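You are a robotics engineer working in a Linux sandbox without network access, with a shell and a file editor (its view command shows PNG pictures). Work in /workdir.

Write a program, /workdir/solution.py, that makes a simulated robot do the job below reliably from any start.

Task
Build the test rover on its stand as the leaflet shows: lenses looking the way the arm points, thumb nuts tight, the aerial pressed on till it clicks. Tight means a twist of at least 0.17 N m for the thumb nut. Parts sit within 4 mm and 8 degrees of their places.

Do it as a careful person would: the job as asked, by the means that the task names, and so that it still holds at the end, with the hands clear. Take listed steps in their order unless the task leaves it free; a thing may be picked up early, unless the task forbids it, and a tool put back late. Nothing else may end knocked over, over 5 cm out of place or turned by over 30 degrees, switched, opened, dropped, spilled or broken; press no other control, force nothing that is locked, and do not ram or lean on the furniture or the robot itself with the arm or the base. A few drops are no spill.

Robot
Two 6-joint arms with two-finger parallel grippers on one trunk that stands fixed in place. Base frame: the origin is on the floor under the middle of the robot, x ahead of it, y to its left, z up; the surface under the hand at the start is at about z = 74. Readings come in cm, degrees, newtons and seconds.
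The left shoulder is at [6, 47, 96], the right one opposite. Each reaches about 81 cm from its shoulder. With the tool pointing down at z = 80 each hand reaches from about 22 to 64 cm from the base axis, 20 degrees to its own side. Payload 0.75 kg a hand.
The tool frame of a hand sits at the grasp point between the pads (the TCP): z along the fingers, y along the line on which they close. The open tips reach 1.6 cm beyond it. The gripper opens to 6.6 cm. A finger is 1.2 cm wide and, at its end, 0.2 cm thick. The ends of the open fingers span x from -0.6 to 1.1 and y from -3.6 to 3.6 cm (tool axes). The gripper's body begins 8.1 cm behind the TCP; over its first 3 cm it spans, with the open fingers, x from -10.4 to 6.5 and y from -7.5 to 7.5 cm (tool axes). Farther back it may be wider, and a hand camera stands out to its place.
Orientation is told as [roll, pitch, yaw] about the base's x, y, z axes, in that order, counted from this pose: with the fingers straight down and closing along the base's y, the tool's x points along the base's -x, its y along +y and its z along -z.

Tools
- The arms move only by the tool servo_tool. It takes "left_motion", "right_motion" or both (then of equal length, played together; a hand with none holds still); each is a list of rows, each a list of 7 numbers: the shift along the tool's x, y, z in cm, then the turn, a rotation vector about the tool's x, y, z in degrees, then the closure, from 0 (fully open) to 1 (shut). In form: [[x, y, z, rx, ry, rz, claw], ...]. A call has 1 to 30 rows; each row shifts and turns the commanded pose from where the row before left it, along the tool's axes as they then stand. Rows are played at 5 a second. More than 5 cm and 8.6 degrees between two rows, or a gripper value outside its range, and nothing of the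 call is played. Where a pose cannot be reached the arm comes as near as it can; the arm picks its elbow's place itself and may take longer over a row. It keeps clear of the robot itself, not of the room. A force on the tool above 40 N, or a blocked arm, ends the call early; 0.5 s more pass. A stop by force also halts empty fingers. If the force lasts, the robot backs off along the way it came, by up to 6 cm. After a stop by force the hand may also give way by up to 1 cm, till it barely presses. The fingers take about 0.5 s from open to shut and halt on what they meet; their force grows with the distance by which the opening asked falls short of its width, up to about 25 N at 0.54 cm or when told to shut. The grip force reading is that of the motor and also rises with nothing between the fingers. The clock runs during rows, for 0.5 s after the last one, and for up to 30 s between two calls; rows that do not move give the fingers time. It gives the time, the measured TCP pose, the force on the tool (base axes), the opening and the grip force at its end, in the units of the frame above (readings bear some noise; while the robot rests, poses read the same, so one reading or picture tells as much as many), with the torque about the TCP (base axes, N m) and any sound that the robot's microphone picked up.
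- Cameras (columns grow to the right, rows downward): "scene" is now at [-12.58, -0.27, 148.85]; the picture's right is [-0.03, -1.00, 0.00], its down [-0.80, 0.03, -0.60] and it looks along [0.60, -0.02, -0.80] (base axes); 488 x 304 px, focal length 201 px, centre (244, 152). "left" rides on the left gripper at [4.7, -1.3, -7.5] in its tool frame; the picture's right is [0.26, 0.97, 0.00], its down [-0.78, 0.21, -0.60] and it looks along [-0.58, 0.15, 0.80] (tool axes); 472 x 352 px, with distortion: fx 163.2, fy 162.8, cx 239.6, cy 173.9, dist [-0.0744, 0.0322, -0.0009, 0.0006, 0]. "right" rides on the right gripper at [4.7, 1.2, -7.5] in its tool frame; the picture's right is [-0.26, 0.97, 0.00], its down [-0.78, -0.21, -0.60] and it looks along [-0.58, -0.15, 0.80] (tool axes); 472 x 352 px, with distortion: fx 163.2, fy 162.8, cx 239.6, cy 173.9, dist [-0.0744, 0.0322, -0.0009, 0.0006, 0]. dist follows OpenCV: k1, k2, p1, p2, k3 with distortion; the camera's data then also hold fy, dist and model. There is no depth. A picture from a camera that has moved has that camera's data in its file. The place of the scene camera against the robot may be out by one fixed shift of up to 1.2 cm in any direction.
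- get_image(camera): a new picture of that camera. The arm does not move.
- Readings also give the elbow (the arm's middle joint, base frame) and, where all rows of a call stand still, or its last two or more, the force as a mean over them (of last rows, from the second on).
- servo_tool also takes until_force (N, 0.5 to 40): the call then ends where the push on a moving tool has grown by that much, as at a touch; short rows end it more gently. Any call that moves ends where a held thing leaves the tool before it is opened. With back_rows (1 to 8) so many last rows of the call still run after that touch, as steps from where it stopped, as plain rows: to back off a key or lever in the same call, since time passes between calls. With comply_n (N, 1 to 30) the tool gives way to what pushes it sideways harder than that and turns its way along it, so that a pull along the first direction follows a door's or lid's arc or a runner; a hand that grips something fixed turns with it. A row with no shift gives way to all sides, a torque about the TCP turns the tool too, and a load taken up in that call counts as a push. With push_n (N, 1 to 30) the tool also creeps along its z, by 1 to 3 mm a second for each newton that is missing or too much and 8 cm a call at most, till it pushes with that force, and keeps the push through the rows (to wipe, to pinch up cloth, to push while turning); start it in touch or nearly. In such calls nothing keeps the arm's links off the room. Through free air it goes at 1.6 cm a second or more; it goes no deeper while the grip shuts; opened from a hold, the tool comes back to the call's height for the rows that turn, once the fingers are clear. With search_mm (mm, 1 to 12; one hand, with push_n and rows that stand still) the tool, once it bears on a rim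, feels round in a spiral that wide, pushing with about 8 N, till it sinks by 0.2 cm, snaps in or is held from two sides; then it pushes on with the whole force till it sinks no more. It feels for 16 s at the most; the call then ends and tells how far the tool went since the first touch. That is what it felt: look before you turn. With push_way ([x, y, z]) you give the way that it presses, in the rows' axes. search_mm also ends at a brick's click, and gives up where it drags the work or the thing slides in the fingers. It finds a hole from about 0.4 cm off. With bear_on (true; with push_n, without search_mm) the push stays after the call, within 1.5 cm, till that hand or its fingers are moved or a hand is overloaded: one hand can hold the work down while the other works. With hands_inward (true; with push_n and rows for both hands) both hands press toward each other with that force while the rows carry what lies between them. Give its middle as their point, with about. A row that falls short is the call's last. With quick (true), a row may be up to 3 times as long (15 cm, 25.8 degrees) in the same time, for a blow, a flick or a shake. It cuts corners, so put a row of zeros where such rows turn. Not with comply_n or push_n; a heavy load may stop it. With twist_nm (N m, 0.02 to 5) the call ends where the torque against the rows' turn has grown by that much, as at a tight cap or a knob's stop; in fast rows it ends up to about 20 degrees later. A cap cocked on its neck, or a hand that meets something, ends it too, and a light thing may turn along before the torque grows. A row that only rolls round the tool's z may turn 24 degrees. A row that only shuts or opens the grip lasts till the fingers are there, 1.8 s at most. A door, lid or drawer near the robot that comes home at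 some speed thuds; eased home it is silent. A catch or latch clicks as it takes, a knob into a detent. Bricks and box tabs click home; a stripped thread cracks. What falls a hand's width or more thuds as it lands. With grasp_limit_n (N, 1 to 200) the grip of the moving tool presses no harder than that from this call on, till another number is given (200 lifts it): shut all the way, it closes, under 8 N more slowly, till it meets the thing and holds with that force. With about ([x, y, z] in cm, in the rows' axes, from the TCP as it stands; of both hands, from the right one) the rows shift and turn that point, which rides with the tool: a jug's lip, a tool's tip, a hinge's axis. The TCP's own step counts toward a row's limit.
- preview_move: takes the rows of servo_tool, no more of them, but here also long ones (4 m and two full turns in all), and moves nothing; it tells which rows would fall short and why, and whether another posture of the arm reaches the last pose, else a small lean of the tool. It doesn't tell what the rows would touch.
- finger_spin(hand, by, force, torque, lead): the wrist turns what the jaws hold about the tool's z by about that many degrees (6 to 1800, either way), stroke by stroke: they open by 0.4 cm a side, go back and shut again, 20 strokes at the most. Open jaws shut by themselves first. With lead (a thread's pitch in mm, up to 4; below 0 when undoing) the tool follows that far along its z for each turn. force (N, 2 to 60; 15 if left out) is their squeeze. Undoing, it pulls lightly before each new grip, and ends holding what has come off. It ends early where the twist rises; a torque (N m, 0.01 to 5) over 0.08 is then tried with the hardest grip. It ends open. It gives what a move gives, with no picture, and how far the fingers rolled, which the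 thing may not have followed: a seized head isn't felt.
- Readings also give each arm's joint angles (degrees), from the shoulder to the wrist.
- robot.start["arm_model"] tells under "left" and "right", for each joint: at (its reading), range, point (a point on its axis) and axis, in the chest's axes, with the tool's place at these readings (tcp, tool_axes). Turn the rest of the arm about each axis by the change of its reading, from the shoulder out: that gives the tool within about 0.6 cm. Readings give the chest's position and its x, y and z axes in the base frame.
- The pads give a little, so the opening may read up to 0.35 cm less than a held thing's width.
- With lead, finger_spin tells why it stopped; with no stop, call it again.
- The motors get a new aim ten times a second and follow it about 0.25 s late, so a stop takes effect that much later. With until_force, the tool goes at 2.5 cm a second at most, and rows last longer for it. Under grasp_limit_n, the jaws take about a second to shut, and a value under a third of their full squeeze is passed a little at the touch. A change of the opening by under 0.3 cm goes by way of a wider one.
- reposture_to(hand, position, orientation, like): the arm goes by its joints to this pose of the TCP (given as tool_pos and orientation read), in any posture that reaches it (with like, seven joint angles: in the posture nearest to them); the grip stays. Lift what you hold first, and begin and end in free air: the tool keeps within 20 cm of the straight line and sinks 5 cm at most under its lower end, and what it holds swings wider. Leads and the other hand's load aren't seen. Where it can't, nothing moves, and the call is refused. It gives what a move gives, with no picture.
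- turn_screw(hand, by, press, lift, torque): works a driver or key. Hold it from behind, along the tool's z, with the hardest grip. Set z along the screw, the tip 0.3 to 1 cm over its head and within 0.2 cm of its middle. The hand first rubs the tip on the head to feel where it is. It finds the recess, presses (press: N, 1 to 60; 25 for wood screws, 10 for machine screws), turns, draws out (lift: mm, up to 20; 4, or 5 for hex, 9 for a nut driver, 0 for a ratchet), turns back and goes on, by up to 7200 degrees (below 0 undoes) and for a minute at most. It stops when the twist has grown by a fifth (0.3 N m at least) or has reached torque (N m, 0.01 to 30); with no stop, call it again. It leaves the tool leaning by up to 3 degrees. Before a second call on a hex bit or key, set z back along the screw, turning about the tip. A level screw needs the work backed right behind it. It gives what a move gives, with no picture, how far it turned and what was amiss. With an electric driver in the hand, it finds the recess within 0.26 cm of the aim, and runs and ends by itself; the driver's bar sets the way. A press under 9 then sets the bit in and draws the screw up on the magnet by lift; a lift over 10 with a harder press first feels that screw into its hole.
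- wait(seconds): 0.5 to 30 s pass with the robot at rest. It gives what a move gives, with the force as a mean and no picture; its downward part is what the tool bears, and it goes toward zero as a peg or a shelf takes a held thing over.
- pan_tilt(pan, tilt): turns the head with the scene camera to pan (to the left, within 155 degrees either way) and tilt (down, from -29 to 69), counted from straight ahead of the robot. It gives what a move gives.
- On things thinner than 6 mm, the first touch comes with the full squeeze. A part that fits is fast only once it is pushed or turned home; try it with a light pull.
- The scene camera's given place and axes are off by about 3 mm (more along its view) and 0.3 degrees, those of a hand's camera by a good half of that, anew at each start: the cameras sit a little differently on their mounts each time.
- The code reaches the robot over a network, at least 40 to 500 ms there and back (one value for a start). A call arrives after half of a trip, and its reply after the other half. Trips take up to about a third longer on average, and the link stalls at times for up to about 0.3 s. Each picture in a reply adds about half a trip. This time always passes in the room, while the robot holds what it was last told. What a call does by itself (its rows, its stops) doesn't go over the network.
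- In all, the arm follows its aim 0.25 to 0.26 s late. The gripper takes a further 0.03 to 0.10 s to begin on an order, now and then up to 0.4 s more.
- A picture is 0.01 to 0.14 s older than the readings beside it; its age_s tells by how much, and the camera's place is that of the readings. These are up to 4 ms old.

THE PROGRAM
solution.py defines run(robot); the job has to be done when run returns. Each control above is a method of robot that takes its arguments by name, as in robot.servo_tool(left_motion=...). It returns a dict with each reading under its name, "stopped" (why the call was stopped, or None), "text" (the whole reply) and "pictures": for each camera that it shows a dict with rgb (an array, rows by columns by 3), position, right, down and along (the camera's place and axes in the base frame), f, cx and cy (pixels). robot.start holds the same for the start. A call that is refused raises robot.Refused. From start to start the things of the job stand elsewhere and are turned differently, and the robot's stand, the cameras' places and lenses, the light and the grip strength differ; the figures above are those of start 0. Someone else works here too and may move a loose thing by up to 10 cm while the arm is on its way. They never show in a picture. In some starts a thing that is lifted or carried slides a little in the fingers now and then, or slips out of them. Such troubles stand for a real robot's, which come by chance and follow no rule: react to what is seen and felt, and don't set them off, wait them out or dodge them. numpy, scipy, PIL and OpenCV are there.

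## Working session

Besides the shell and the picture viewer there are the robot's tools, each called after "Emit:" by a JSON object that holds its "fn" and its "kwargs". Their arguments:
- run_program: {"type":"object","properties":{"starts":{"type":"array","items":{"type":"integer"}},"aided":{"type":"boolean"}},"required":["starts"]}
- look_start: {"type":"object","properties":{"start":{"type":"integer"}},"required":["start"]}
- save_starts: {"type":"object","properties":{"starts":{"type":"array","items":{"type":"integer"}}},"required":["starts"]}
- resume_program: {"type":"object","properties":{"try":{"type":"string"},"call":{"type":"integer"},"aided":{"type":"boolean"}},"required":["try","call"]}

Start 0 reads:
time: 0.0
left_tool_pos: [34.55, 7.07, 97.86]
left_orientation: [1.1, 0.8, -0.2]
left_contact_force: [0.1, 0.9, -0.7]
left_moment: [-0.01, -0.02, 0.0]
left_gripper_width: 6.59
left_grasp_force: 0.0
left_joint angles: [54.4, 28.7, 0.0, 64.4, 0.0, 88.3, 54.2]
left_elbow: [17.41, 31.02, 119.5]
right_tool_pos: [34.35, -23.85, 109.57]
right_orientation: [-0.8, 0.7, 0.1]
right_contact_force: [0.7, 1.0, 0.0]
right_moment: [-0.02, -0.02, 0.02]
right_gripper_width: 6.59
right_grasp_force: 0.1
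right_joint angles: [39.3, 2.4, 0.0, 80.2, -0.1, 98.4, 39.2]
right_elbow: [11.61, -42.4, 125.68]
chest position: [-0.02, -0.01, 96.01]
chest axes: [[1.0, 0.0004, 0.0], [-0.0004, 1.0, 0.0], [0.0, 0.0, 1.0]]
head pan, tilt: [-1.8, 53.0]
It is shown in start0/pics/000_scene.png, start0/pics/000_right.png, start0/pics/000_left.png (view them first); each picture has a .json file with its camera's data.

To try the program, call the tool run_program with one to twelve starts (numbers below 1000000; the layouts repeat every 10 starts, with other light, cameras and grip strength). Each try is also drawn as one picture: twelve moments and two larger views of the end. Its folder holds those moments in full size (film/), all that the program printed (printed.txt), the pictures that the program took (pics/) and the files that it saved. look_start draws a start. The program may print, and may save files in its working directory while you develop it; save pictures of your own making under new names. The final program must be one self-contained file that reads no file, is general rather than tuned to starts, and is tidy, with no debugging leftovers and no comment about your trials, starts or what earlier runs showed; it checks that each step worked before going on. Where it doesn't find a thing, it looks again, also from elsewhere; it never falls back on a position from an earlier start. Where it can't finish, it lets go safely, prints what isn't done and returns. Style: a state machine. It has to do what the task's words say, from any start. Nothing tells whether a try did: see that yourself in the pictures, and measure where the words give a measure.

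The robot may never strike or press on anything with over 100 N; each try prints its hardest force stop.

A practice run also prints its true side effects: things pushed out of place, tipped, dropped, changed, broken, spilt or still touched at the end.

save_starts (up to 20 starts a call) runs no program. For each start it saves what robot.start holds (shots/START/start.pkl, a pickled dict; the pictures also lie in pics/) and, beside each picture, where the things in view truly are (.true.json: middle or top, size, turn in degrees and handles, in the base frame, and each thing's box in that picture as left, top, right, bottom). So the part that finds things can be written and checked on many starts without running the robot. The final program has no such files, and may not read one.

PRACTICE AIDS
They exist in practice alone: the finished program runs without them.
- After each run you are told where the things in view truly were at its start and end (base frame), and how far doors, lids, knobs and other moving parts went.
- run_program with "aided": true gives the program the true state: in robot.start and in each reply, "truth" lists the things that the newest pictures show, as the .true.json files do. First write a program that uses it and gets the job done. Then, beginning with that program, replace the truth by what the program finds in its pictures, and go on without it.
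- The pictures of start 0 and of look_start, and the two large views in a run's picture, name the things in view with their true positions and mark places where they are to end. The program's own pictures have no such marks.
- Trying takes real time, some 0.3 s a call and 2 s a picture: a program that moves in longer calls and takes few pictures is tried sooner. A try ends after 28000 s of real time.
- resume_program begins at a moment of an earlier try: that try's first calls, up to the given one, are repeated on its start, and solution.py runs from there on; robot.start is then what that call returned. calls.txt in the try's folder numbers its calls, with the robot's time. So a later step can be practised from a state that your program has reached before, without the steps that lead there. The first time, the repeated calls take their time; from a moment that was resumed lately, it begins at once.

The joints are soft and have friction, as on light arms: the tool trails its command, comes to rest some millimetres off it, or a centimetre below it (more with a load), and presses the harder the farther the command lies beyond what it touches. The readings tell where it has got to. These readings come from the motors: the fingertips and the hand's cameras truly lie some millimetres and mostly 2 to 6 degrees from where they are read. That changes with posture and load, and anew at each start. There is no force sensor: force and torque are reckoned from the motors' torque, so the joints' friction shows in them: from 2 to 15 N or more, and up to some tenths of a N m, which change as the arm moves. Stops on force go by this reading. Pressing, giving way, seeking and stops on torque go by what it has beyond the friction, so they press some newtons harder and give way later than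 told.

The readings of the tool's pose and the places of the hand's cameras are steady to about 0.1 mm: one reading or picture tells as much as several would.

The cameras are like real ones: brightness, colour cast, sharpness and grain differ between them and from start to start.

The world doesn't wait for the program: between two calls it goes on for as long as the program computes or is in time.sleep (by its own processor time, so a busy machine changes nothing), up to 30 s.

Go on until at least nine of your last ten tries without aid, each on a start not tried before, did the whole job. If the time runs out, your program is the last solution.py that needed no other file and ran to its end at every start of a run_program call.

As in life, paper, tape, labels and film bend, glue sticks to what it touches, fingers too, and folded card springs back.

```bash
cd /workdir; ls -laR . | head -50; cat start0/pics/*.json; nproc; free -g; python3 -c "import cv2, scipy, numpy; print(cv2.__version__, scipy.__version__, numpy.__version__)"; pip list 2>/dev/null
```

```text
.:
total 16
drwxr-xr-x  4 agent agent 4096 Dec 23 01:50 .
drwxr-xr-x 22 root  root  4096 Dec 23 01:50 ..
drwxr-xr-x  2 agent agent 4096 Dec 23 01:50 pics
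drwxr-xr-x  3 agent agent 4096 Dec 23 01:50 start0

./pics:
total 8
drwxr-xr-x 2 agent agent 4096 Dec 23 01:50 .
drwxr-xr-x 4 agent agent 4096 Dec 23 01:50 ..

./start0:
total 12
drwxr-xr-x 3 agent agent 4096 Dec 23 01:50 .
drwxr-xr-x 4 agent agent 4096 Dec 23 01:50 ..
drwxr-xr-x 2 agent agent 4096 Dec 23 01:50 pics

./start0/pics:
total 768
drwxr-xr-x 2 agent agent   4096 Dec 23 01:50 .
drwxr-xr-x 3 agent agent   4096 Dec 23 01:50 ..
-rw-r--r-- 1 agent agent    274 Jan  1  1970 000_left.json
-rw-r--r-- 1 agent agent 250032 Jan  1  1970 000_left.png
-rw-r--r-- 1 agent agent    278 Jan  1  1970 000_right.json
-rw-r--r-- 1 agent agent 256615 Jan  1  1970 000_right.png
-rw-r--r-- 1 agent agent    198 Jan  1  1970 000_scene.json
-rw-r--r-- 1 agent agent 251687 Jan  1  1970 000_scene.png
{"position": [29.88, 5.75, 105.46], "right": [-0.2522, 0.9674, 0.0212], "down": [0.7838, 0.1914, 0.5906], "along": [0.5673, 0.1656, -0.8067], "f": 163.2, "cx": 239.6, "cy": 173.9, "fy": 162.8, "dist": [-0.0744, 0.0322, -0.0009, 0.0006, 0], "model": "radial", "age_s": 0.089}{"position": [29.79, -22.54, 117.26], "right": [0.2544, 0.9669, -0.0166], "down": [0.7834, -0.1961, 0.5898], "along": [0.5671, -0.1631, -0.8074], "f": 163.2, "cx": 239.6, "cy": 173.9, "fy": 162.8, "dist": [-0.0744, 0.0322, -0.0009, 0.0006, 0], "model": "radial", "age_s": 0.116}{"position": [-12.58, -0.27, 148.85], "right": [-0.0315, -0.9995, 0.0], "down": [-0.7985, 0.0252, -0.6014], "along": [0.6011, -0.0189, -0.7989], "f": 201.2, "cx": 244.0, "cy": 152.0, "age_s": 0.102}2
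               total        used        free      shared  buff/cache   available
Mem:               3           0           3           0           0           3
Swap:              0           0           0
4.12.0 1.16.1 2.3.5
```

View /workdir/start0/pics/000_scene.png

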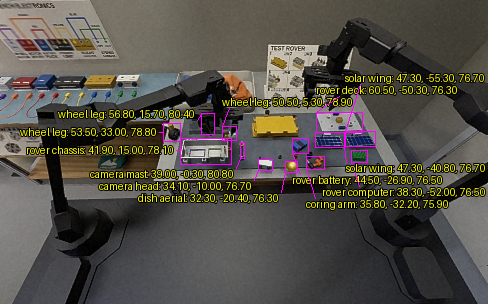

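View /workdir/start0/pics/000_right.png

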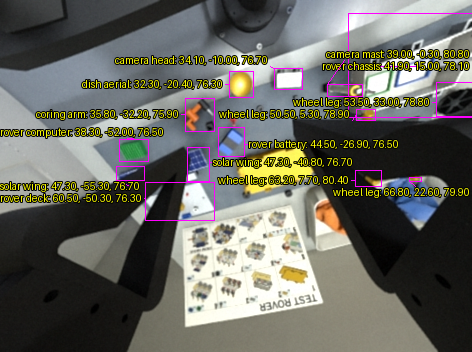

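View /workdir/start0/pics/000_left.png

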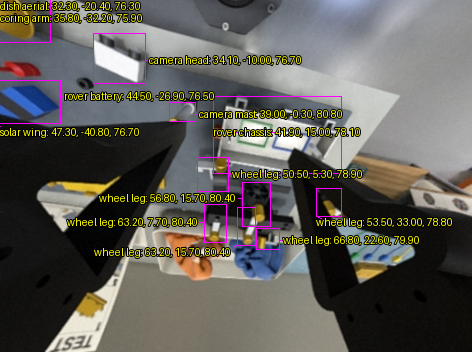

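Emit:
{"fn": "save_starts", "kwargs": {"starts": [0,1,2,3,4,5,6,7,8,9]}}

```text
shots/0: start.pkl, pics/000_scene.true.json, pics/000_right.true.json, pics/000_left.true.json
shots/1: start.pkl, pics/000_scene.true.json, pics/000_right.true.json, pics/000_left.true.json
shots/2: start.pkl, pics/000_scene.true.json, pics/000_right.true.json, pics/000_left.true.json
shots/3: start.pkl, pics/000_scene.true.json, pics/000_right.true.json, pics/000_left.true.json
shots/4: start.pkl, pics/000_scene.true.json, pics/000_right.true.json, pics/000_left.true.json
shots/5: start.pkl, pics/000_scene.true.json, pics/000_right.true.json, pics/000_left.true.json
shots/6: start.pkl, pics/000_scene.true.json, pics/000_right.true.json, pics/000_left.true.json
shots/7: start.pkl, pics/000_scene.true.json, pics/000_right.true.json, pics/000_left.true.json
shots/8: start.pkl, pics/000_scene.true.json, pics/000_right.true.json, pics/000_left.true.json
shots/9: start.pkl, pics/000_scene.true.json, pics/000_right.true.json, pics/000_left.true.json
```

Emit:
{"fn": "look_start", "kwargs": {"start": 0}}

```text
time: 0.0
left_tool_pos: [34.55, 7.07, 97.86]
left_orientation: [1.1, 0.8, -0.2]
left_contact_force: [0.1, 0.9, -0.7]
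left_moment: [-0.01, -0.02, 0.0]
left_gripper_width: 6.59
left_grasp_force: 0.0
left_joint angles: [54.4, 28.7, 0.0, 64.4, 0.0, 88.3, 54.2]
left_elbow: [17.41, 31.02, 119.5]
right_tool_pos: [34.35, -23.85, 109.57]
right_orientation: [-0.8, 0.7, 0.1]
right_contact_force: [0.7, 1.0, 0.0]
right_moment: [-0.02, -0.02, 0.02]
right_gripper_width: 6.59
right_grasp_force: 0.1
right_joint angles: [39.3, 2.4, 0.0, 80.2, -0.1, 98.4, 39.2]
right_elbow: [11.61, -42.4, 125.68]
chest position: [-0.02, -0.01, 96.01]
chest axes: [[1.0, 0.0004, 0.0], [-0.0004, 1.0, 0.0], [0.0, 0.0, 1.0]]
head pan, tilt: [-1.8, 53.0]
pictures: runs/002_start0/pics/000_scene.png, runs/002_start0/pics/000_right.png, runs/002_start0/pics/000_left.png
```

```bash
cd /workdir; ls -R shots/0; cat shots/0/pics/000_scene.true.json; echo; python3 -c "
import pickle
d=pickle.load(open('shots/0/start.pkl','rb'))
for k,v in d.items():
    if k=='pictures':
        for c,p in v.items(): print(c,{a:(b.shape if hasattr(b,'shape') else b) for a,b in p.items()})
    else: print(k,':',v)
"
```

```text
shots/0:
pics
start.pkl

shots/0/pics:
000_left.json
000_left.png
000_left.true.json
000_right.json
000_right.png
000_right.true.json
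000_scene.json
000_scene.png
000_scene.true.json
{"time_s": 0.0, "things": [{"name": "rover chassis", "centre": [41.9, 15.0, 78.1], "size": [21.4, 12.7, 6.3], "yaw": -90.0, "tilt": 0, "foot_top_z": [75.0, 81.3], "box": [180, 138, 231, 164]}, {"name": "wheel leg", "centre": [66.8, 22.6, 79.9], "size": [6.0, 5.8, 9.7], "yaw": -7.0, "tilt": 41, "foot_top_z": [74.3, 85.5]}, {"name": "wheel leg", "centre": [56.8, 15.7, 80.4], "size": [6.0, 5.8, 9.7], "yaw": -90.0, "tilt": 0, "foot_top_z": [75.5, 85.2], "box": [201, 113, 214, 134]}, {"name": "wheel leg", "centre": [50.5, 5.3, 78.9], "size": [6.0, 5.8, 9.7], "yaw": -174.0, "tilt": 61, "foot_top_z": [73.9, 83.8], "box": [222, 126, 236, 140]}, {"name": "wheel leg", "centre": [53.5, 33.0, 78.8], "size": [6.0, 5.8, 9.7], "yaw": -22.0, "tilt": 0, "foot_top_z": [74.0, 83.7], "box": [163, 123, 180, 141]}, {"name": "wheel leg", "centre": [63.2, 15.7, 80.4], "size": [6.0, 5.8, 9.7], "yaw": 90.0, "tilt": 0, "foot_top_z": [75.5, 85.2]}, {"name": "wheel leg", "centre": [63.2, 7.7, 80.4], "size": [6.0, 5.8, 9.7], "yaw": 90.0, "tilt": 0, "foot_top_z": [75.5, 85.2]}, {"name": "rover battery", "centre": [44.5, -26.9, 76.5], "size": [6.2, 3.6, 3.0], "yaw": -56.0, "tilt": 0, "foot_top_z": [75.0, 78.0], "box": [292, 138, 308, 153]}, {"name": "rover computer", "centre": [38.3, -52.0, 76.5], "size": [5.2, 4.2, 3.0], "yaw": 82.0, "tilt": 0, "foot_top_z": [75.0, 78.0], "box": [351, 150, 367, 162]}, {"name": "rover deck", "centre": [60.5, -50.3, 76.3], "size": [20.0, 12.6, 2.6], "yaw": -90.0, "tilt": 0, "foot_top_z": [75.0, 77.6], "box": [316, 112, 362, 132]}, {"name": "solar wing", "centre": [47.3, -40.8, 76.7], "size": [12.0, 8.0, 3.0], "yaw": -90.0, "tilt": 0, "foot_top_z": [75.2, 78.2], "box": [315, 132, 344, 147]}, {"name": "solar wing", "centre":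 [47.3, -55.3, 76.7], "size": [12.0, 8.0, 3.0], "yaw": -90.0, "tilt": 0, "foot_top_z": [75.2, 78.2], "box": [345, 131, 375, 146]}, {"name": "camera mast", "centre": [39.0, -0.3, 80.8], "size": [1.8, 1.8, 11.6], "yaw": -90.0, "tilt": 0, "foot_top_z": [75.0, 86.6], "box": [240, 142, 244, 158]}, {"name": "camera head", "centre": [34.1, -10.0, 76.7], "size": [3.6, 5.4, 3.4], "yaw": 167.0, "tilt": 0, "foot_top_z": [75.0, 78.4], "box": [258, 159, 272, 170]}, {"name": "dish aerial", "centre": [32.3, -20.4, 76.3], "size": [5.0, 5.0, 4.7], "yaw": -112.0, "tilt": 0, "foot_top_z": [74.0, 78.7], "box": [285, 161, 297, 172]}, {"name": "coring arm", "centre": [35.8, -32.2, 75.9], "size": [1.8, 7.4, 4.9], "yaw": 116.0, "tilt": 90, "foot_top_z": [75.0, 76.8], "box": [306, 156, 324, 169]}]}
stopped : None
text : time: 0.0
left_tool_pos: [34.55, 7.07, 97.86]
left_orientation: [1.1, 0.8, -0.2]
left_contact_force: [0.1, 0.9, -0.7]
left_moment: [-0.01, -0.02, 0.0]
left_gripper_width: 6.59
left_grasp_force: 0.0
left_joint angles: [54.4, 28.7, 0.0, 64.4, 0.0, 88.3, 54.2]
left_elbow: [17.41, 31.02, 119.5]
right_tool_pos: [34.35, -23.85, 109.57]
right_orientation: [-0.8, 0.7, 0.1]
right_contact_force: [0.7, 1.0, 0.0]
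right_moment: [-0.02, -0.02, 0.02]
right_gripper_width: 6.59
right_grasp_force: 0.1
right_joint angles: [39.3, 2.4, 0.0, 80.2, -0.1, 98.4, 39.2]
right_elbow: [11.61, -42.4, 125.68]
chest position: [-0.02, -0.01, 96.01]
chest axes: [[1.0, 0.0004, 0.0], [-0.0004, 1.0, 0.0], [0.0, 0.0, 1.0]]
head pan, tilt: [-1.8, 53.0]
time : 0.0
left_tool_pos : [34.55, 7.07, 97.86]
left_orientation : [1.1, 0.8, -0.2]
left_contact_force : [0.1, 0.9, -0.7]
left_moment : [-0.01, -0.02, 0.0]
left_gripper_width : 6.59
left_grasp_force : 0.0
left_joint angles : [54.4, 28.7, 0.0, 64.4, 0.0, 88.3, 54.2]
left_elbow : [17.41, 31.02, 119.5]
right_tool_pos : [34.35, -23.85, 109.57]
right_orientation : [-0.8, 0.7, 0.1]
right_contact_force : [0.7, 1.0, 0.0]
right_moment : [-0.02, -0.02, 0.02]
right_gripper_width : 6.59
right_grasp_force : 0.1
right_joint angles : [39.3, 2.4, 0.0, 80.2, -0.1, 98.4, 39.2]
right_elbow : [11.61, -42.4, 125.68]
chest position : [-0.02, -0.01, 96.01]
chest axes : [[1.0, 0.0004, 0.0], [-0.0004, 1.0, 0.0], [0.0, 0.0, 1.0]]
head pan, tilt : [-1.8, 53.0]
scene {'position': (3,), 'right': (3,), 'down': (3,), 'along': (3,), 'f': 201.2, 'cx': 244.0, 'cy': 152.0, 'age_s': 0.102, 'rgb': (304, 488, 3)}
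right {'position': (3,), 'right': (3,), 'down': (3,), 'along': (3,), 'f': 163.2, 'cx': 239.6, 'cy': 173.9, 'fy': 162.8, 'dist': (5,), 'model': 'radial', 'age_s': 0.116, 'rgb': (352, 472, 3)}
left {'position': (3,), 'right': (3,), 'down': (3,), 'along': (3,), 'f': 163.2, 'cx': 239.6, 'cy': 173.9, 'fy': 162.8, 'dist': (5,), 'model': 'radial', 'age_s': 0.089, 'rgb': (352, 472, 3)}
arm_model : {'left': {'at': [54.44, 28.67, 0.0, 64.44, 0.0, 88.25, 54.15], 'range': [[-175.0, 175.0], [-104.0, 70.0], [0.0, 0.0], [2.0, 178.0], [-175.0, 175.0], [-105.0, 126.0], [-175.0, 175.0]], 'point': [[6.0, 47.0, -4.8], [6.0, 47.0, 0.0], [6.0, 47.0, 0.0], [17.41, 31.04, 23.47], [29.02, 14.79, 22.38], [34.83, 6.67, 21.84], [34.68, 6.87, 11.37]], 'axis': [[0.0, 0.0, -1.0], [0.8135, 0.5815, 0.0], [0.0, 0.0, 0.0], [0.8135, 0.5815, 0.0], [-0.5807, 0.8123, 0.0542], [0.8135, 0.5815, -0.0001], [0.0138, -0.0192, 0.9997]], 'slides': [False, False, False, False, False, False, False], 'tcp': [34.56, 7.05, 1.87], 'tool_axes': [[-0.9999, 0.0041, 0.0131], [0.0044, 0.9998, 0.0192], [-0.013, 0.0192, -0.9997]]}, 'right': {'at': [39.29, 2.44, 0.0, 80.22, -0.1, 98.41, 39.17], 'range': [[-175.0, 175.0], [-104.0, 70.0], [0.0, 0.0], [2.0, 178.0], [-175.0, 175.0], [-105.0, 126.0], [-175.0, 175.0]], 'point': [[6.0, -47.0, -4.81], [6.0, -47.0, 0.0], [6.0, -47.0, 0.0], [11.59, -42.42, 29.72], [26.95, -29.86, 32.27], [34.62, -23.58, 33.55], [34.48, -23.72, 23.08]], 'axis': [[0.0, 0.0, 1.0], [-0.6332, 0.774, 0.0], [0.0, 0.0, 0.0], [-0.6332, 0.774, 0.0], [0.7676, 0.628, 0.1278], [-0.633, 0.7741, -0.0017], [-0.0134, -0.0132, -0.9998]], 'slides': [False, False, False, False, False, False, False], 'tcp': [34.36, -23.85, 13.58], 'tool_axes': [[-0.9999, -0.0009, 0.0126], [-0.0011, 0.9999, -0.0132], [-0.0126, -0.0132, -0.9998]]}}
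```

```bash
cd /workdir; mkdir -p dev tmp; cat > dev/up.py <<'E'
import sys,cv2
# up.py in out scale [x0 y0 x1 y1]
im=cv2.imread(sys.argv[1]); s=float(sys.argv[3])
if len(sys.argv)>4:
    x0,y0,x1,y1=map(int,sys.argv[4:8]); im=im[y0:y1,x0:x1]
cv2.imwrite(sys.argv[2],cv2.resize(im,None,fx=s,fy=s,interpolation=cv2.INTER_CUBIC))
E
python3 dev/up.py shots/0/pics/000_scene.png tmp/a.png 6 150 35 400 200
python3 - <<'E'
import json,glob
for s in range(10):
    seen={}
    for c in ['scene','left','right']:
        d=json.load(open(f'/workdir/shots/{s}/pics/000_{c}.true.json'))
        for t in d['things']:
            seen[(t['name'],tuple(t['centre']))]=t
        if set(d)-{'time_s','things'}: print(d.keys())
    print('start',s)
    for t in seen.values():
        print('  ',t['name'],t['centre'],t['yaw'],t['tilt'], {k:v for k,v in t.items() if k not in('name','centre','yaw','tilt','size','box','foot_top_z')} or '')
    if s==2: break
E
```

```text
start 0
   rover chassis [41.9, 15.0, 78.1] -90.0 0 
   wheel leg [66.8, 22.6, 79.9] -7.0 41 
   wheel leg [56.8, 15.7, 80.4] -90.0 0 
   wheel leg [50.5, 5.3, 78.9] -174.0 61 
   wheel leg [53.5, 33.0, 78.8] -22.0 0 
   wheel leg [63.2, 15.7, 80.4] 90.0 0 
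   wheel leg [63.2, 7.7, 80.4] 90.0 0 
   rover battery [44.5, -26.9, 76.5] -56.0 0 
   rover computer [38.3, -52.0, 76.5] 82.0 0 
   rover deck [60.5, -50.3, 76.3] -90.0 0 
   solar wing [47.3, -40.8, 76.7] -90.0 0 
   solar wing [47.3, -55.3, 76.7] -90.0 0 
   camera mast [39.0, -0.3, 80.8] -90.0 0 
   camera head [34.1, -10.0, 76.7] 167.0 0 
   dish aerial [32.3, -20.4, 76.3] -112.0 0 
   coring arm [35.8, -32.2, 75.9] 116.0 90 
start 1
   rover chassis [42.0, 35.0, 78.1] -90.0 0 
   wheel leg [56.8, 43.7, 80.4] -90.0 0 
   wheel leg [56.8, 35.7, 80.4] -90.0 0 
   wheel leg [58.4, 19.6, 79.8] -154.0 0 
   wheel leg [63.2, 43.7, 80.4] 90.0 0 
   wheel leg [63.2, 35.7, 80.4] 90.0 0 
   wheel leg [63.2, 27.7, 80.4] 90.0 0 
   rover battery [34.1, -34.8, 76.5] 20.0 0 
   rover computer [38.5, -25.3, 76.5] -90.0 0 
   rover deck [60.5, -30.3, 76.3] -90.0 0 
   solar wing [47.3, -20.8, 76.7] -90.0 0 
   solar wing [47.3, -35.3, 76.7] -90.0 0 
   camera mast [39.0, 19.7, 80.8] -90.0 0 
   camera head [45.6, 17.0, 76.7] -88.0 0 
   dish aerial [43.7, -1.5, 77.3] -88.0 0 
   coring arm [32.4, 15.9, 75.0] 61.0 91 
start 2
   rover chassis [40.4, 28.7, 78.1] -132.0 0 
   wheel leg [57.8, 41.3, 78.8] -177.0 0 
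   wheel leg [47.7, 11.2, 79.8] 93.0 0 
   wheel leg [63.0, 9.1, 79.8] 167.0 0 
   wheel leg [63.2, 33.7, 80.4] 90.0 0 
   wheel leg [63.2, 25.7, 80.4] 90.0 0 
   wheel leg [63.2, 17.7, 80.4] 90.0 0 
   rover battery [36.6, -49.5, 76.5] -150.0 0 
   rover computer [44.0, -20.1, 76.5] -179.0 0 
   rover deck [60.5, -40.3, 76.3] -90.0 0 
   solar wing [47.3, -30.8, 76.7] -90.0 0 
   solar wing [47.3, -45.3, 76.7] -90.0 0 
   camera mast [39.0, 9.7, 80.8] -90.0 0 
   camera head [45.1, -7.4, 76.7] 86.0 0 
   dish aerial [34.8, -7.0, 77.3] 42.0 0 
   coring arm [35.7, -26.6, 75.9] -31.0 90 
```

View /workdir/tmp/a.png

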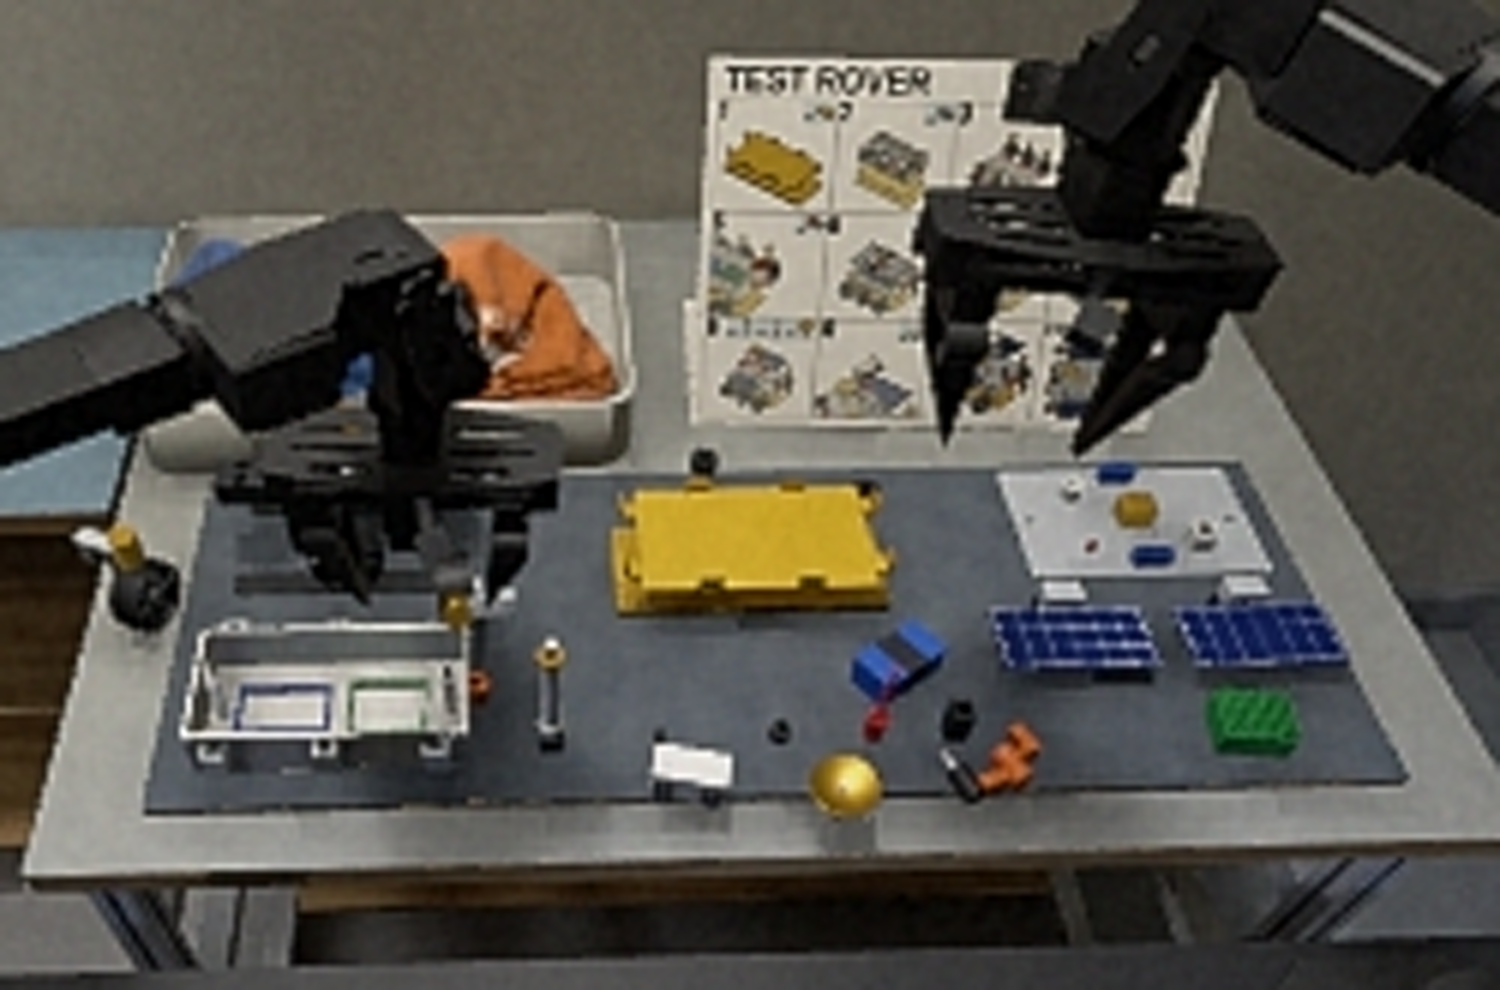

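```bash
cd /workdir; python3 - <<'E'
import json,glob,cv2,numpy as np
ims=[]
for s in range(10):
    im=cv2.imread(f'shots/{s}/pics/000_scene.png')[30:210,80:420]
    im=cv2.resize(im,None,fx=2,fy=2,interpolation=cv2.INTER_CUBIC)
    cv2.putText(im,str(s),(5,25),0,0.8,(0,255,255),2)
    ims.append(im)
ims+= [np.zeros_like(ims[0])]*2
cv2.imwrite('tmp/a.png',np.vstack([np.hstack(ims[i:i+3]) for i in range(0,12,3)]))
for s in range(3,10):
    seen={}
    for c in ['scene','left','right']:
        d=json.load(open(f'/workdir/shots/{s}/pics/000_{c}.true.json'))
        for t in d['things']:
            seen[(t['name'],tuple(t['centre']))]=t
    print('start',s)
    print('; '.join(f"{t['name'].split()[-1]} {t['centre']} {t['yaw']:.0f} {t['tilt']}" for t in seen.values()))
E
```

```text
start 3
chassis [37.0, 30.0, 78.1] -90 0; leg [49.7, 41.4, 79.8] 169 0; leg [51.8, 30.7, 80.4] -90 0; leg [48.0, 14.5, 77.4] -100 107; leg [58.2, 38.7, 80.4] 90 0; leg [58.2, 30.7, 80.4] 90 0; leg [58.2, 22.7, 80.4] 90 0; battery [31.3, -43.4, 76.5] 147 0; computer [39.8, -12.0, 76.5] -129 0; deck [55.5, -35.3, 76.3] -90 0; wing [42.3, -25.8, 76.7] -90 0; wing [42.3, -40.3, 76.7] -90 0; mast [34.0, 14.7, 80.8] -90 0; head [38.5, 1.8, 76.7] 54 0; aerial [39.3, 14.6, 77.3] -12 0; arm [30.1, -13.3, 75.9] -46 90
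start 4
chassis [44.9, 9.4, 78.1] -85 0; leg [56.8, 13.7, 80.4] -90 0; leg [56.8, 5.7, 80.4] -90 0; leg [56.8, -2.3, 80.4] -90 0; leg [57.2, 22.1, 78.8] -93 0; leg [63.2, 5.7, 80.4] 90 0; leg [63.2, -2.3, 80.4] 90 0; battery [36.0, -62.0, 76.5] 19 0; computer [44.8, -25.7, 76.5] 4 0; deck [60.5, -60.3, 76.3] -90 0; wing [47.0, -56.7, 76.4] -112 12; wing [38.1, -74.3, 75.2] -88 11; mast [39.0, -10.3, 80.8] -90 0; head [45.6, -18.5, 76.7] 145 0; aerial [33.0, -39.2, 76.3] -4 0; arm [47.2, -38.9, 75.9] 153 90
start 5
chassis [42.0, 15.0, 78.1] -90 0; leg [56.8, 23.7, 80.4] -90 0; leg [53.8, 12.6, 80.4] 133 0; leg [45.2, -7.2, 79.8] -92 0; leg [49.4, 31.5, 78.8] 97 0; leg [65.0, 24.2, 80.4] -5 0; leg [63.2, 7.7, 80.4] 90 0; battery [34.8, -60.1, 76.5] -112 0; computer [56.4, -33.4, 76.5] 115 0; deck [60.5, -50.3, 76.3] -90 0; wing [47.3, -40.8, 76.7] -90 0; wing [46.9, -56.0, 76.7] 84 3; mast [39.0, -0.3, 80.8] -90 0; head [36.4, -10.5, 76.7] -143 0; aerial [44.7, -23.2, 77.3] 87 0; arm [38.7, -35.0, 75.9] -107 90
start 6
chassis [34.5, 33.9, 78.1] 73 0; leg [52.1, 47.5, 78.8] 10 0; leg [49.1, 37.5, 80.4] 109 0; leg [47.5, 13.0, 77.8] -99 96; leg [58.2, 38.7, 80.4] 90 0; leg [58.2, 30.7, 80.4] 90 0; leg [58.2, 22.7, 80.4] 90 0; battery [51.4, -20.2, 76.5] -16 0; computer [30.9, -49.4, 76.1] -83 15; deck [55.5, -35.3, 76.3] -90 0; wing [42.3, -25.8, 76.7] -90 0; wing [42.3, -40.3, 76.7] -90 0; mast [34.0, 14.7, 80.8] -90 0; head [36.8, 9.1, 76.7] 119 0; aerial [39.7, -15.9, 77.3] 177 0; arm [29.5, -32.7, 75.9] 23 90
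start 7
chassis [39.5, 19.6, 78.1] -129 0; leg [56.8, 23.7, 80.4] -90 0; leg [56.8, 15.7, 80.4] -90 0; leg [47.6, -0.3, 79.8] 13 0; leg [63.2, 23.7, 80.4] 90 0; leg [63.2, 15.7, 80.4] 90 0; leg [63.2, 7.7, 80.4] 90 0; battery [34.0, -64.1, 76.2] 79 15; computer [37.4, -41.1, 76.5] -13 0; deck [60.5, -50.3, 76.3] -90 0; wing [47.3, -40.8, 76.7] -90 0; wing [45.3, -59.5, 76.1] 68 18; mast [39.0, -0.3, 80.8] -90 0; head [35.8, -7.6, 76.7] 64 0; aerial [33.3, -17.3, 76.3] 40 0; arm [42.6, -20.7, 75.9] 95 90
start 8
chassis [37.0, 30.0, 78.1] -90 0; leg [40.5, 9.3, 79.8] 2 0; leg [51.8, 30.7, 80.4] -90 0; leg [51.8, 22.7, 80.4] -90 0; leg [47.5, 45.4, 79.8] 8 0; leg [58.2, 30.7, 80.4] 90 0; leg [58.2, 22.7, 80.4] 90 0; battery [39.5, -9.2, 76.5] -80 0; computer [29.6, -21.3, 76.5] 17 0; deck [55.5, -35.3, 76.3] -90 0; wing [42.3, -25.8, 76.7] -90 0; wing [42.3, -40.3, 76.7] -90 0; mast [34.0, 14.7, 80.8] -90 0; head [31.5, 4.0, 76.7] 54 0; aerial [40.5, 0.5, 77.3] 89 0; arm [26.1, -30.1, 74.9] -55 90
start 9
chassis [39.8, 28.6, 78.1] -110 0; leg [56.8, 33.7, 80.4] -90 0; leg [56.8, 25.7, 80.4] -90 0; leg [56.8, 17.7, 80.4] -90 0; leg [63.2, 33.7, 80.4] 90 0; leg [63.2, 25.7, 80.4] 90 0; leg [55.9, 42.0, 78.8] -107 0; battery [37.9, -51.1, 76.5] -42 0; computer [33.2, -34.1, 76.3] 19 17; deck [60.5, -40.3, 76.3] -90 0; wing [47.3, -30.8, 76.7] -90 0; wing [47.3, -45.3, 76.7] -90 0; mast [39.0, 9.7, 80.8] -90 0; head [45.5, -1.2, 76.7] -28 0; aerial [32.0, 6.6, 76.3] -12 0; arm [33.9, -17.7, 76.6] -13 4
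```

View /workdir/tmp/a.png

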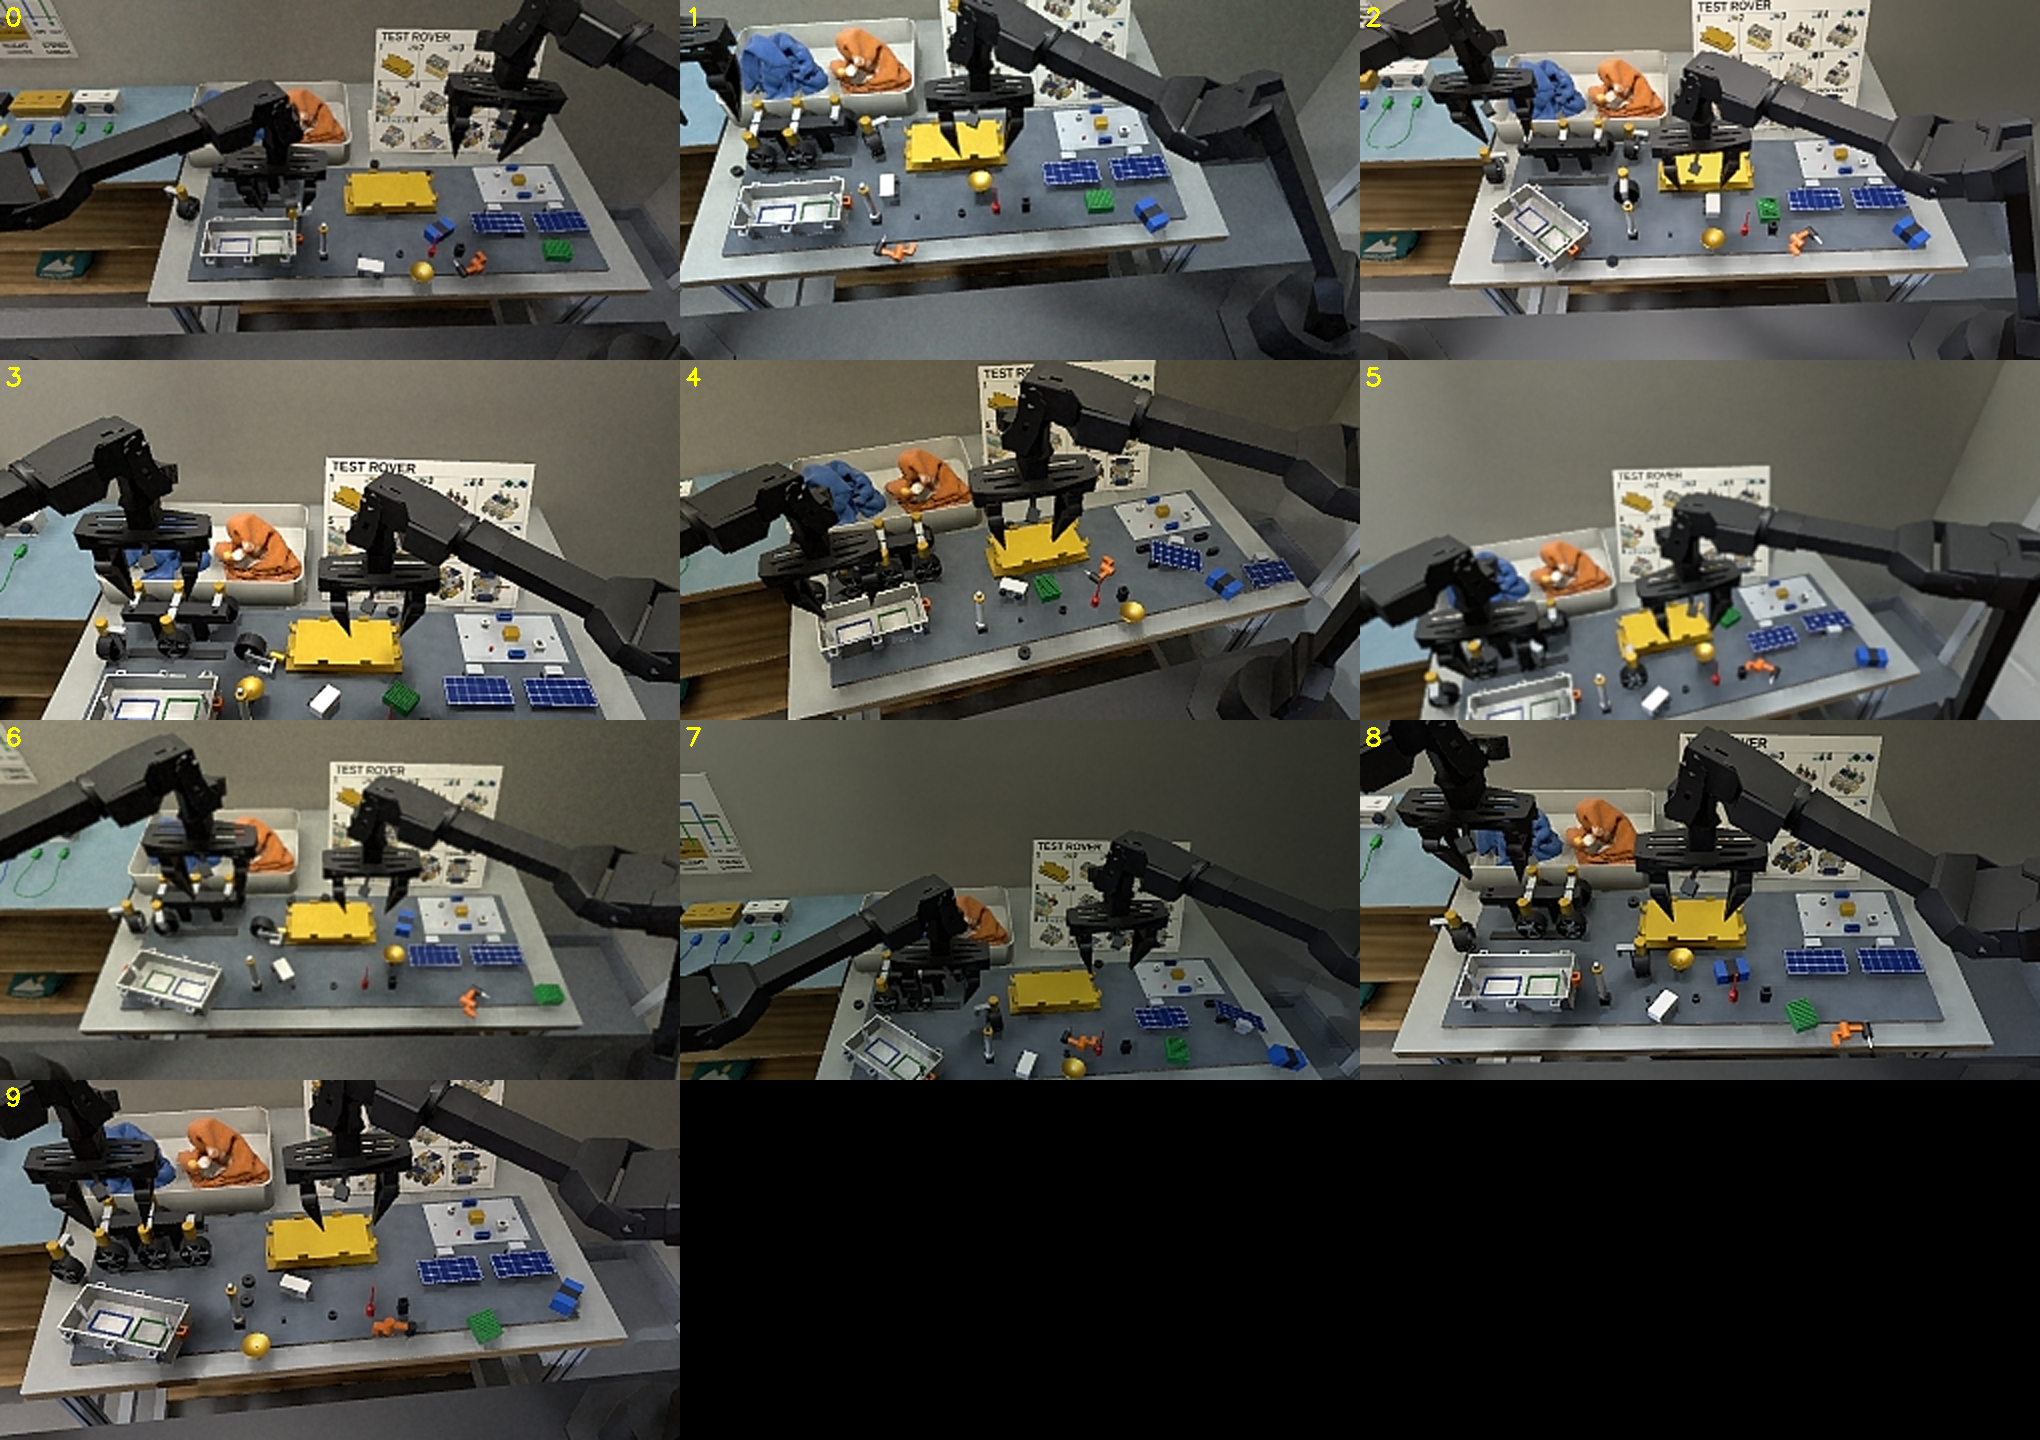

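```bash
cd /workdir; cat > dev/base0.py <<'E'
import numpy as np, cv2, pickle, os, sys, time
from scipy.spatial.transform import Rotation as Rot
R0=np.diag([-1.,1.,-1.])
def rot_of(o): return Rot.from_euler('xyz',o,degrees=True).as_matrix()@R0
def ori_of(R): return Rot.from_matrix(R@R0.T).as_euler('xyz',degrees=True)
def pose(r,h): return np.array(r[h+'_tool_pos'],float),rot_of(r[h+'_orientation'])
def rows_between(p0,Ra,p1,Rb,claw,step=3.0,turn=7.0):
    rv=Rot.from_matrix(Ra.T@Rb).as_rotvec(degrees=True)
    n=int(max(1,np.ceil(np.linalg.norm(p1-p0)/step),np.ceil(np.linalg.norm(rv)/turn)))
    rows=[];R=Ra.copy();dR=Rot.from_rotvec(rv/n,degrees=True).as_matrix()
    for i in range(n):
        rows.append([*map(float,R.T@(p1-p0)/n),*map(float,rv/n),claw]);R=R@dR
    return rows
CAM={'left':(np.array([4.7,-1.3,-7.5]),np.array([[0.26,0.97,0],[-0.78,0.21,-0.6],[-0.58,0.15,0.8]]).T),
     'right':(np.array([4.7,1.2,-7.5]),np.array([[-0.26,0.97,0],[-0.78,-0.21,-0.6],[-0.58,-0.15,0.8]]).T)}
E
cat > solution.py <<'E'
import os,sys
def run(robot):
    print(os.getcwd(), os.listdir('.'), os.path.exists('/workdir/dev/base0.py'), os.cpu_count())
    print([a for a in dir(robot) if not a.startswith('_')])
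    print(robot.start.keys())
    print(robot.start.get('truth'))
    r=robot.servo_tool(right_motion=[[0,0,0,0,0,0,0]]*2)
    print(r['text']); print(r.keys(), r['pictures'].keys())
    r=robot.servo_tool(right_motion=[[0,0,1,0,0,0,0]]*5)
    print(r['text'])
    r=robot.preview_move(right_motion=[[-50,0,0,0,0,0,0]])
    print(r)
E
```

```text
(no output)
```

Emit:
{"fn": "run_program", "kwargs": {"starts": [0], "aided": true}}

```text
start 0: the program ran to its end; ended at 3 s after 3 calls; force stops 0; side effects: none; picture: runs/003_start0/film.png
truly, at the start (base frame, cm): rover chassis middle [41.9, 15.0, 78.1], turned -90.0 degrees; wheel leg middle [66.8, 22.6, 79.9], turned -7.0 degrees; wheel leg middle [56.8, 15.7, 80.4], turned -90.0 degrees; wheel leg middle [50.5, 5.3, 78.9], turned -174.0 degrees; wheel leg middle [53.5, 33.0, 78.8], turned -22.0 degrees; wheel leg middle [63.2, 15.7, 80.4], turned 90.0 degrees; wheel leg middle [63.2, 7.7, 80.4], turned 90.0 degrees; rover battery middle [44.5, -26.9, 76.5], turned -56.0 degrees; rover computer middle [38.3, -52.0, 76.5], turned 82.0 degrees; rover deck middle [60.5, -50.3, 76.3], turned -90.0 degrees; solar wing middle [47.3, -40.8, 76.7], turned -90.0 degrees; solar wing middle [47.3, -55.3, 76.7], turned -90.0 degrees; camera mast middle [39.0, -0.3, 80.8], turned -90.0 degrees; camera head middle [34.1, -10.0, 76.7], turned 167.0 degrees; dish aerial middle [32.3, -20.4, 76.3], turned -112.0 degrees; coring arm middle [35.8, -32.2, 75.9], turned 116.0 degrees
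truly, at the end (base frame, cm): rover chassis middle [41.9, 15.0, 78.1], turned -90.0 degrees; wheel leg middle [66.8, 22.6, 79.9], turned -7.0 degrees; wheel leg middle [56.8, 15.7, 80.4], turned -90.0 degrees; wheel leg middle [50.5, 5.3, 78.9], turned -174.0 degrees; wheel leg middle [53.5, 33.0, 78.8], turned -22.0 degrees; wheel leg middle [63.2, 15.7, 80.4], turned 90.0 degrees; wheel leg middle [63.2, 7.7, 80.4], turned 90.0 degrees; rover battery middle [44.5, -26.9, 76.5], turned -56.0 degrees; rover computer middle [38.3, -52.0, 76.5], turned 82.0 degrees; rover deck middle [60.5, -50.3, 76.3], turned -90.0 degrees; solar wing middle [47.3, -40.8, 76.7], turned -90.0 degrees; solar wing middle [47.3, -55.3, 76.7], turned -90.0 degrees; camera mast middle [39.0, -0.3, 80.8], turned -90.0 degrees; camera head middle [34.1, -10.0, 76.7], turned 167.0 degrees; dish aerial middle [32.3, -20.4, 76.3], turned -112.0 degrees; coring arm middle [35.8, -32.2, 75.9], turned 116.0 degrees
, 53.0]
{'stopped': None, 'text': 'right hand would fall short: row 1 (row 1: the arm is stretched; short by 30.6 cm and 0.0 degrees; no clear posture reaches the last pose from here)', 'right hand would fall short': 'row 1 (row 1: the arm is stretched; short by 30.6 cm and 0.0 degrees; no clear posture reaches the last pose from here)', 'truth': [{'name': 'rover chassis', 'centre': [41.9, 15.0, 78.1], 'size': [21.4, 12.7, 6.3], 'yaw': -90.0, 'tilt': 0, 'foot_top_z': [75.0, 81.3]}, {'name': 'wheel leg', 'centre': [66.8, 22.6, 79.9], 'size': [6.0, 5.8, 9.7], 'yaw': -7.0, 'tilt': 41, 'foot_top_z': [74.3, 85.5]}, {'name': 'wheel leg', 'centre': [56.8, 15.7, 80.4], 'size': [6.0, 5.8, 9.7], 'yaw': -90.0, 'tilt': 0, 'foot_top_z': [75.5, 85.2]}, {'name': 'wheel leg', 'centre': [50.5, 5.3, 78.9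], 'size': [6.0, 5.8, 9.7], 'yaw': -174.0, 'tilt': 61, 'foot_top_z': [73.9, 83.8]}, {'name': 'wheel leg', 'centre': [53.5, 33.0, 78.8], 'size': [6.0, 5.8, 9.7], 'yaw': -22.0, 'tilt': 0, 'foot_top_z': [74.0, 83.7]}, {'name': 'wheel leg', 'centre': [63.2, 15.7, 80.4], 'size': [6.0, 5.8, 9.7], 'yaw': 90.0, 'tilt': 0, 'foot_top_z': [75.5, 85.2]}, {'name': 'wheel leg', 'centre': [63.2, 7.7, 80.4], 'size': [6.0, 5.8, 9.7], 'yaw': 90.0, 'tilt': 0, 'foot_top_z': [75.5, 85.2]}, {'name': 'rover battery', 'centre': [44.5, -26.9, 76.5], 'size': [6.2, 3.6, 3.0], 'yaw': -56.0, 'tilt': 0, 'foot_top_z': [75.0, 78.0]}, {'name': 'rover computer', 'centre': [38.3, -52.0, 76.5], 'size': [5.2, 4.2, 3.0], 'yaw': 82.0, 'tilt': 0, 'foot_top_z': [75.0, 78.0]}, {'name': 'rover deck', 'centre': [60.5, -50.3, 76.3], 'size': [20.0, 12.6, 2.6], 'yaw': -90.0, 'tilt': 0, 'foot_top_z': [75.0, 77.6]}, {'name': 'solar wing', 'centre': [47.3, -40.8, 76.7], 'size': [12.0, 8.0, 3.0], 'yaw': -90.0, 'tilt': 0, 'foot_top_z': [75.2, 78.2]}, {'name': 'solar wing', 'centre': [47.3, -55.3, 76.7], 'size': [12.0, 8.0, 3.0], 'yaw': -90.0, 'tilt': 0, 'foot_top_z': [75.2, 78.2]}, {'name': 'camera mast', 'centre': [39.0, -0.3, 80.8], 'size': [1.8, 1.8, 11.6], 'yaw': -90.0, 'tilt': 0, 'foot_top_z': [75.0, 86.6]}, {'name': 'camera head', 'centre': [34.1, -10.0, 76.7], 'size': [3.6, 5.4, 3.4], 'yaw': 167.0, 'tilt': 0, 'foot_top_z': [75.0, 78.4]}, {'name': 'dish aerial', 'centre': [32.3, -20.4, 76.3], 'size': [5.0, 5.0, 4.7], 'yaw': -112.0, 'tilt': 0, 'foot_top_z': [74.0, 78.7]}, {'name': 'coring arm', 'centre': [35.8, -32.2, 75.9], 'size': [1.8, 7.4, 4.9], 'yaw': 116.0, 'tilt': 90, 'foot_top_z': [75.0, 76.8]}], 'pictures': {}}
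```

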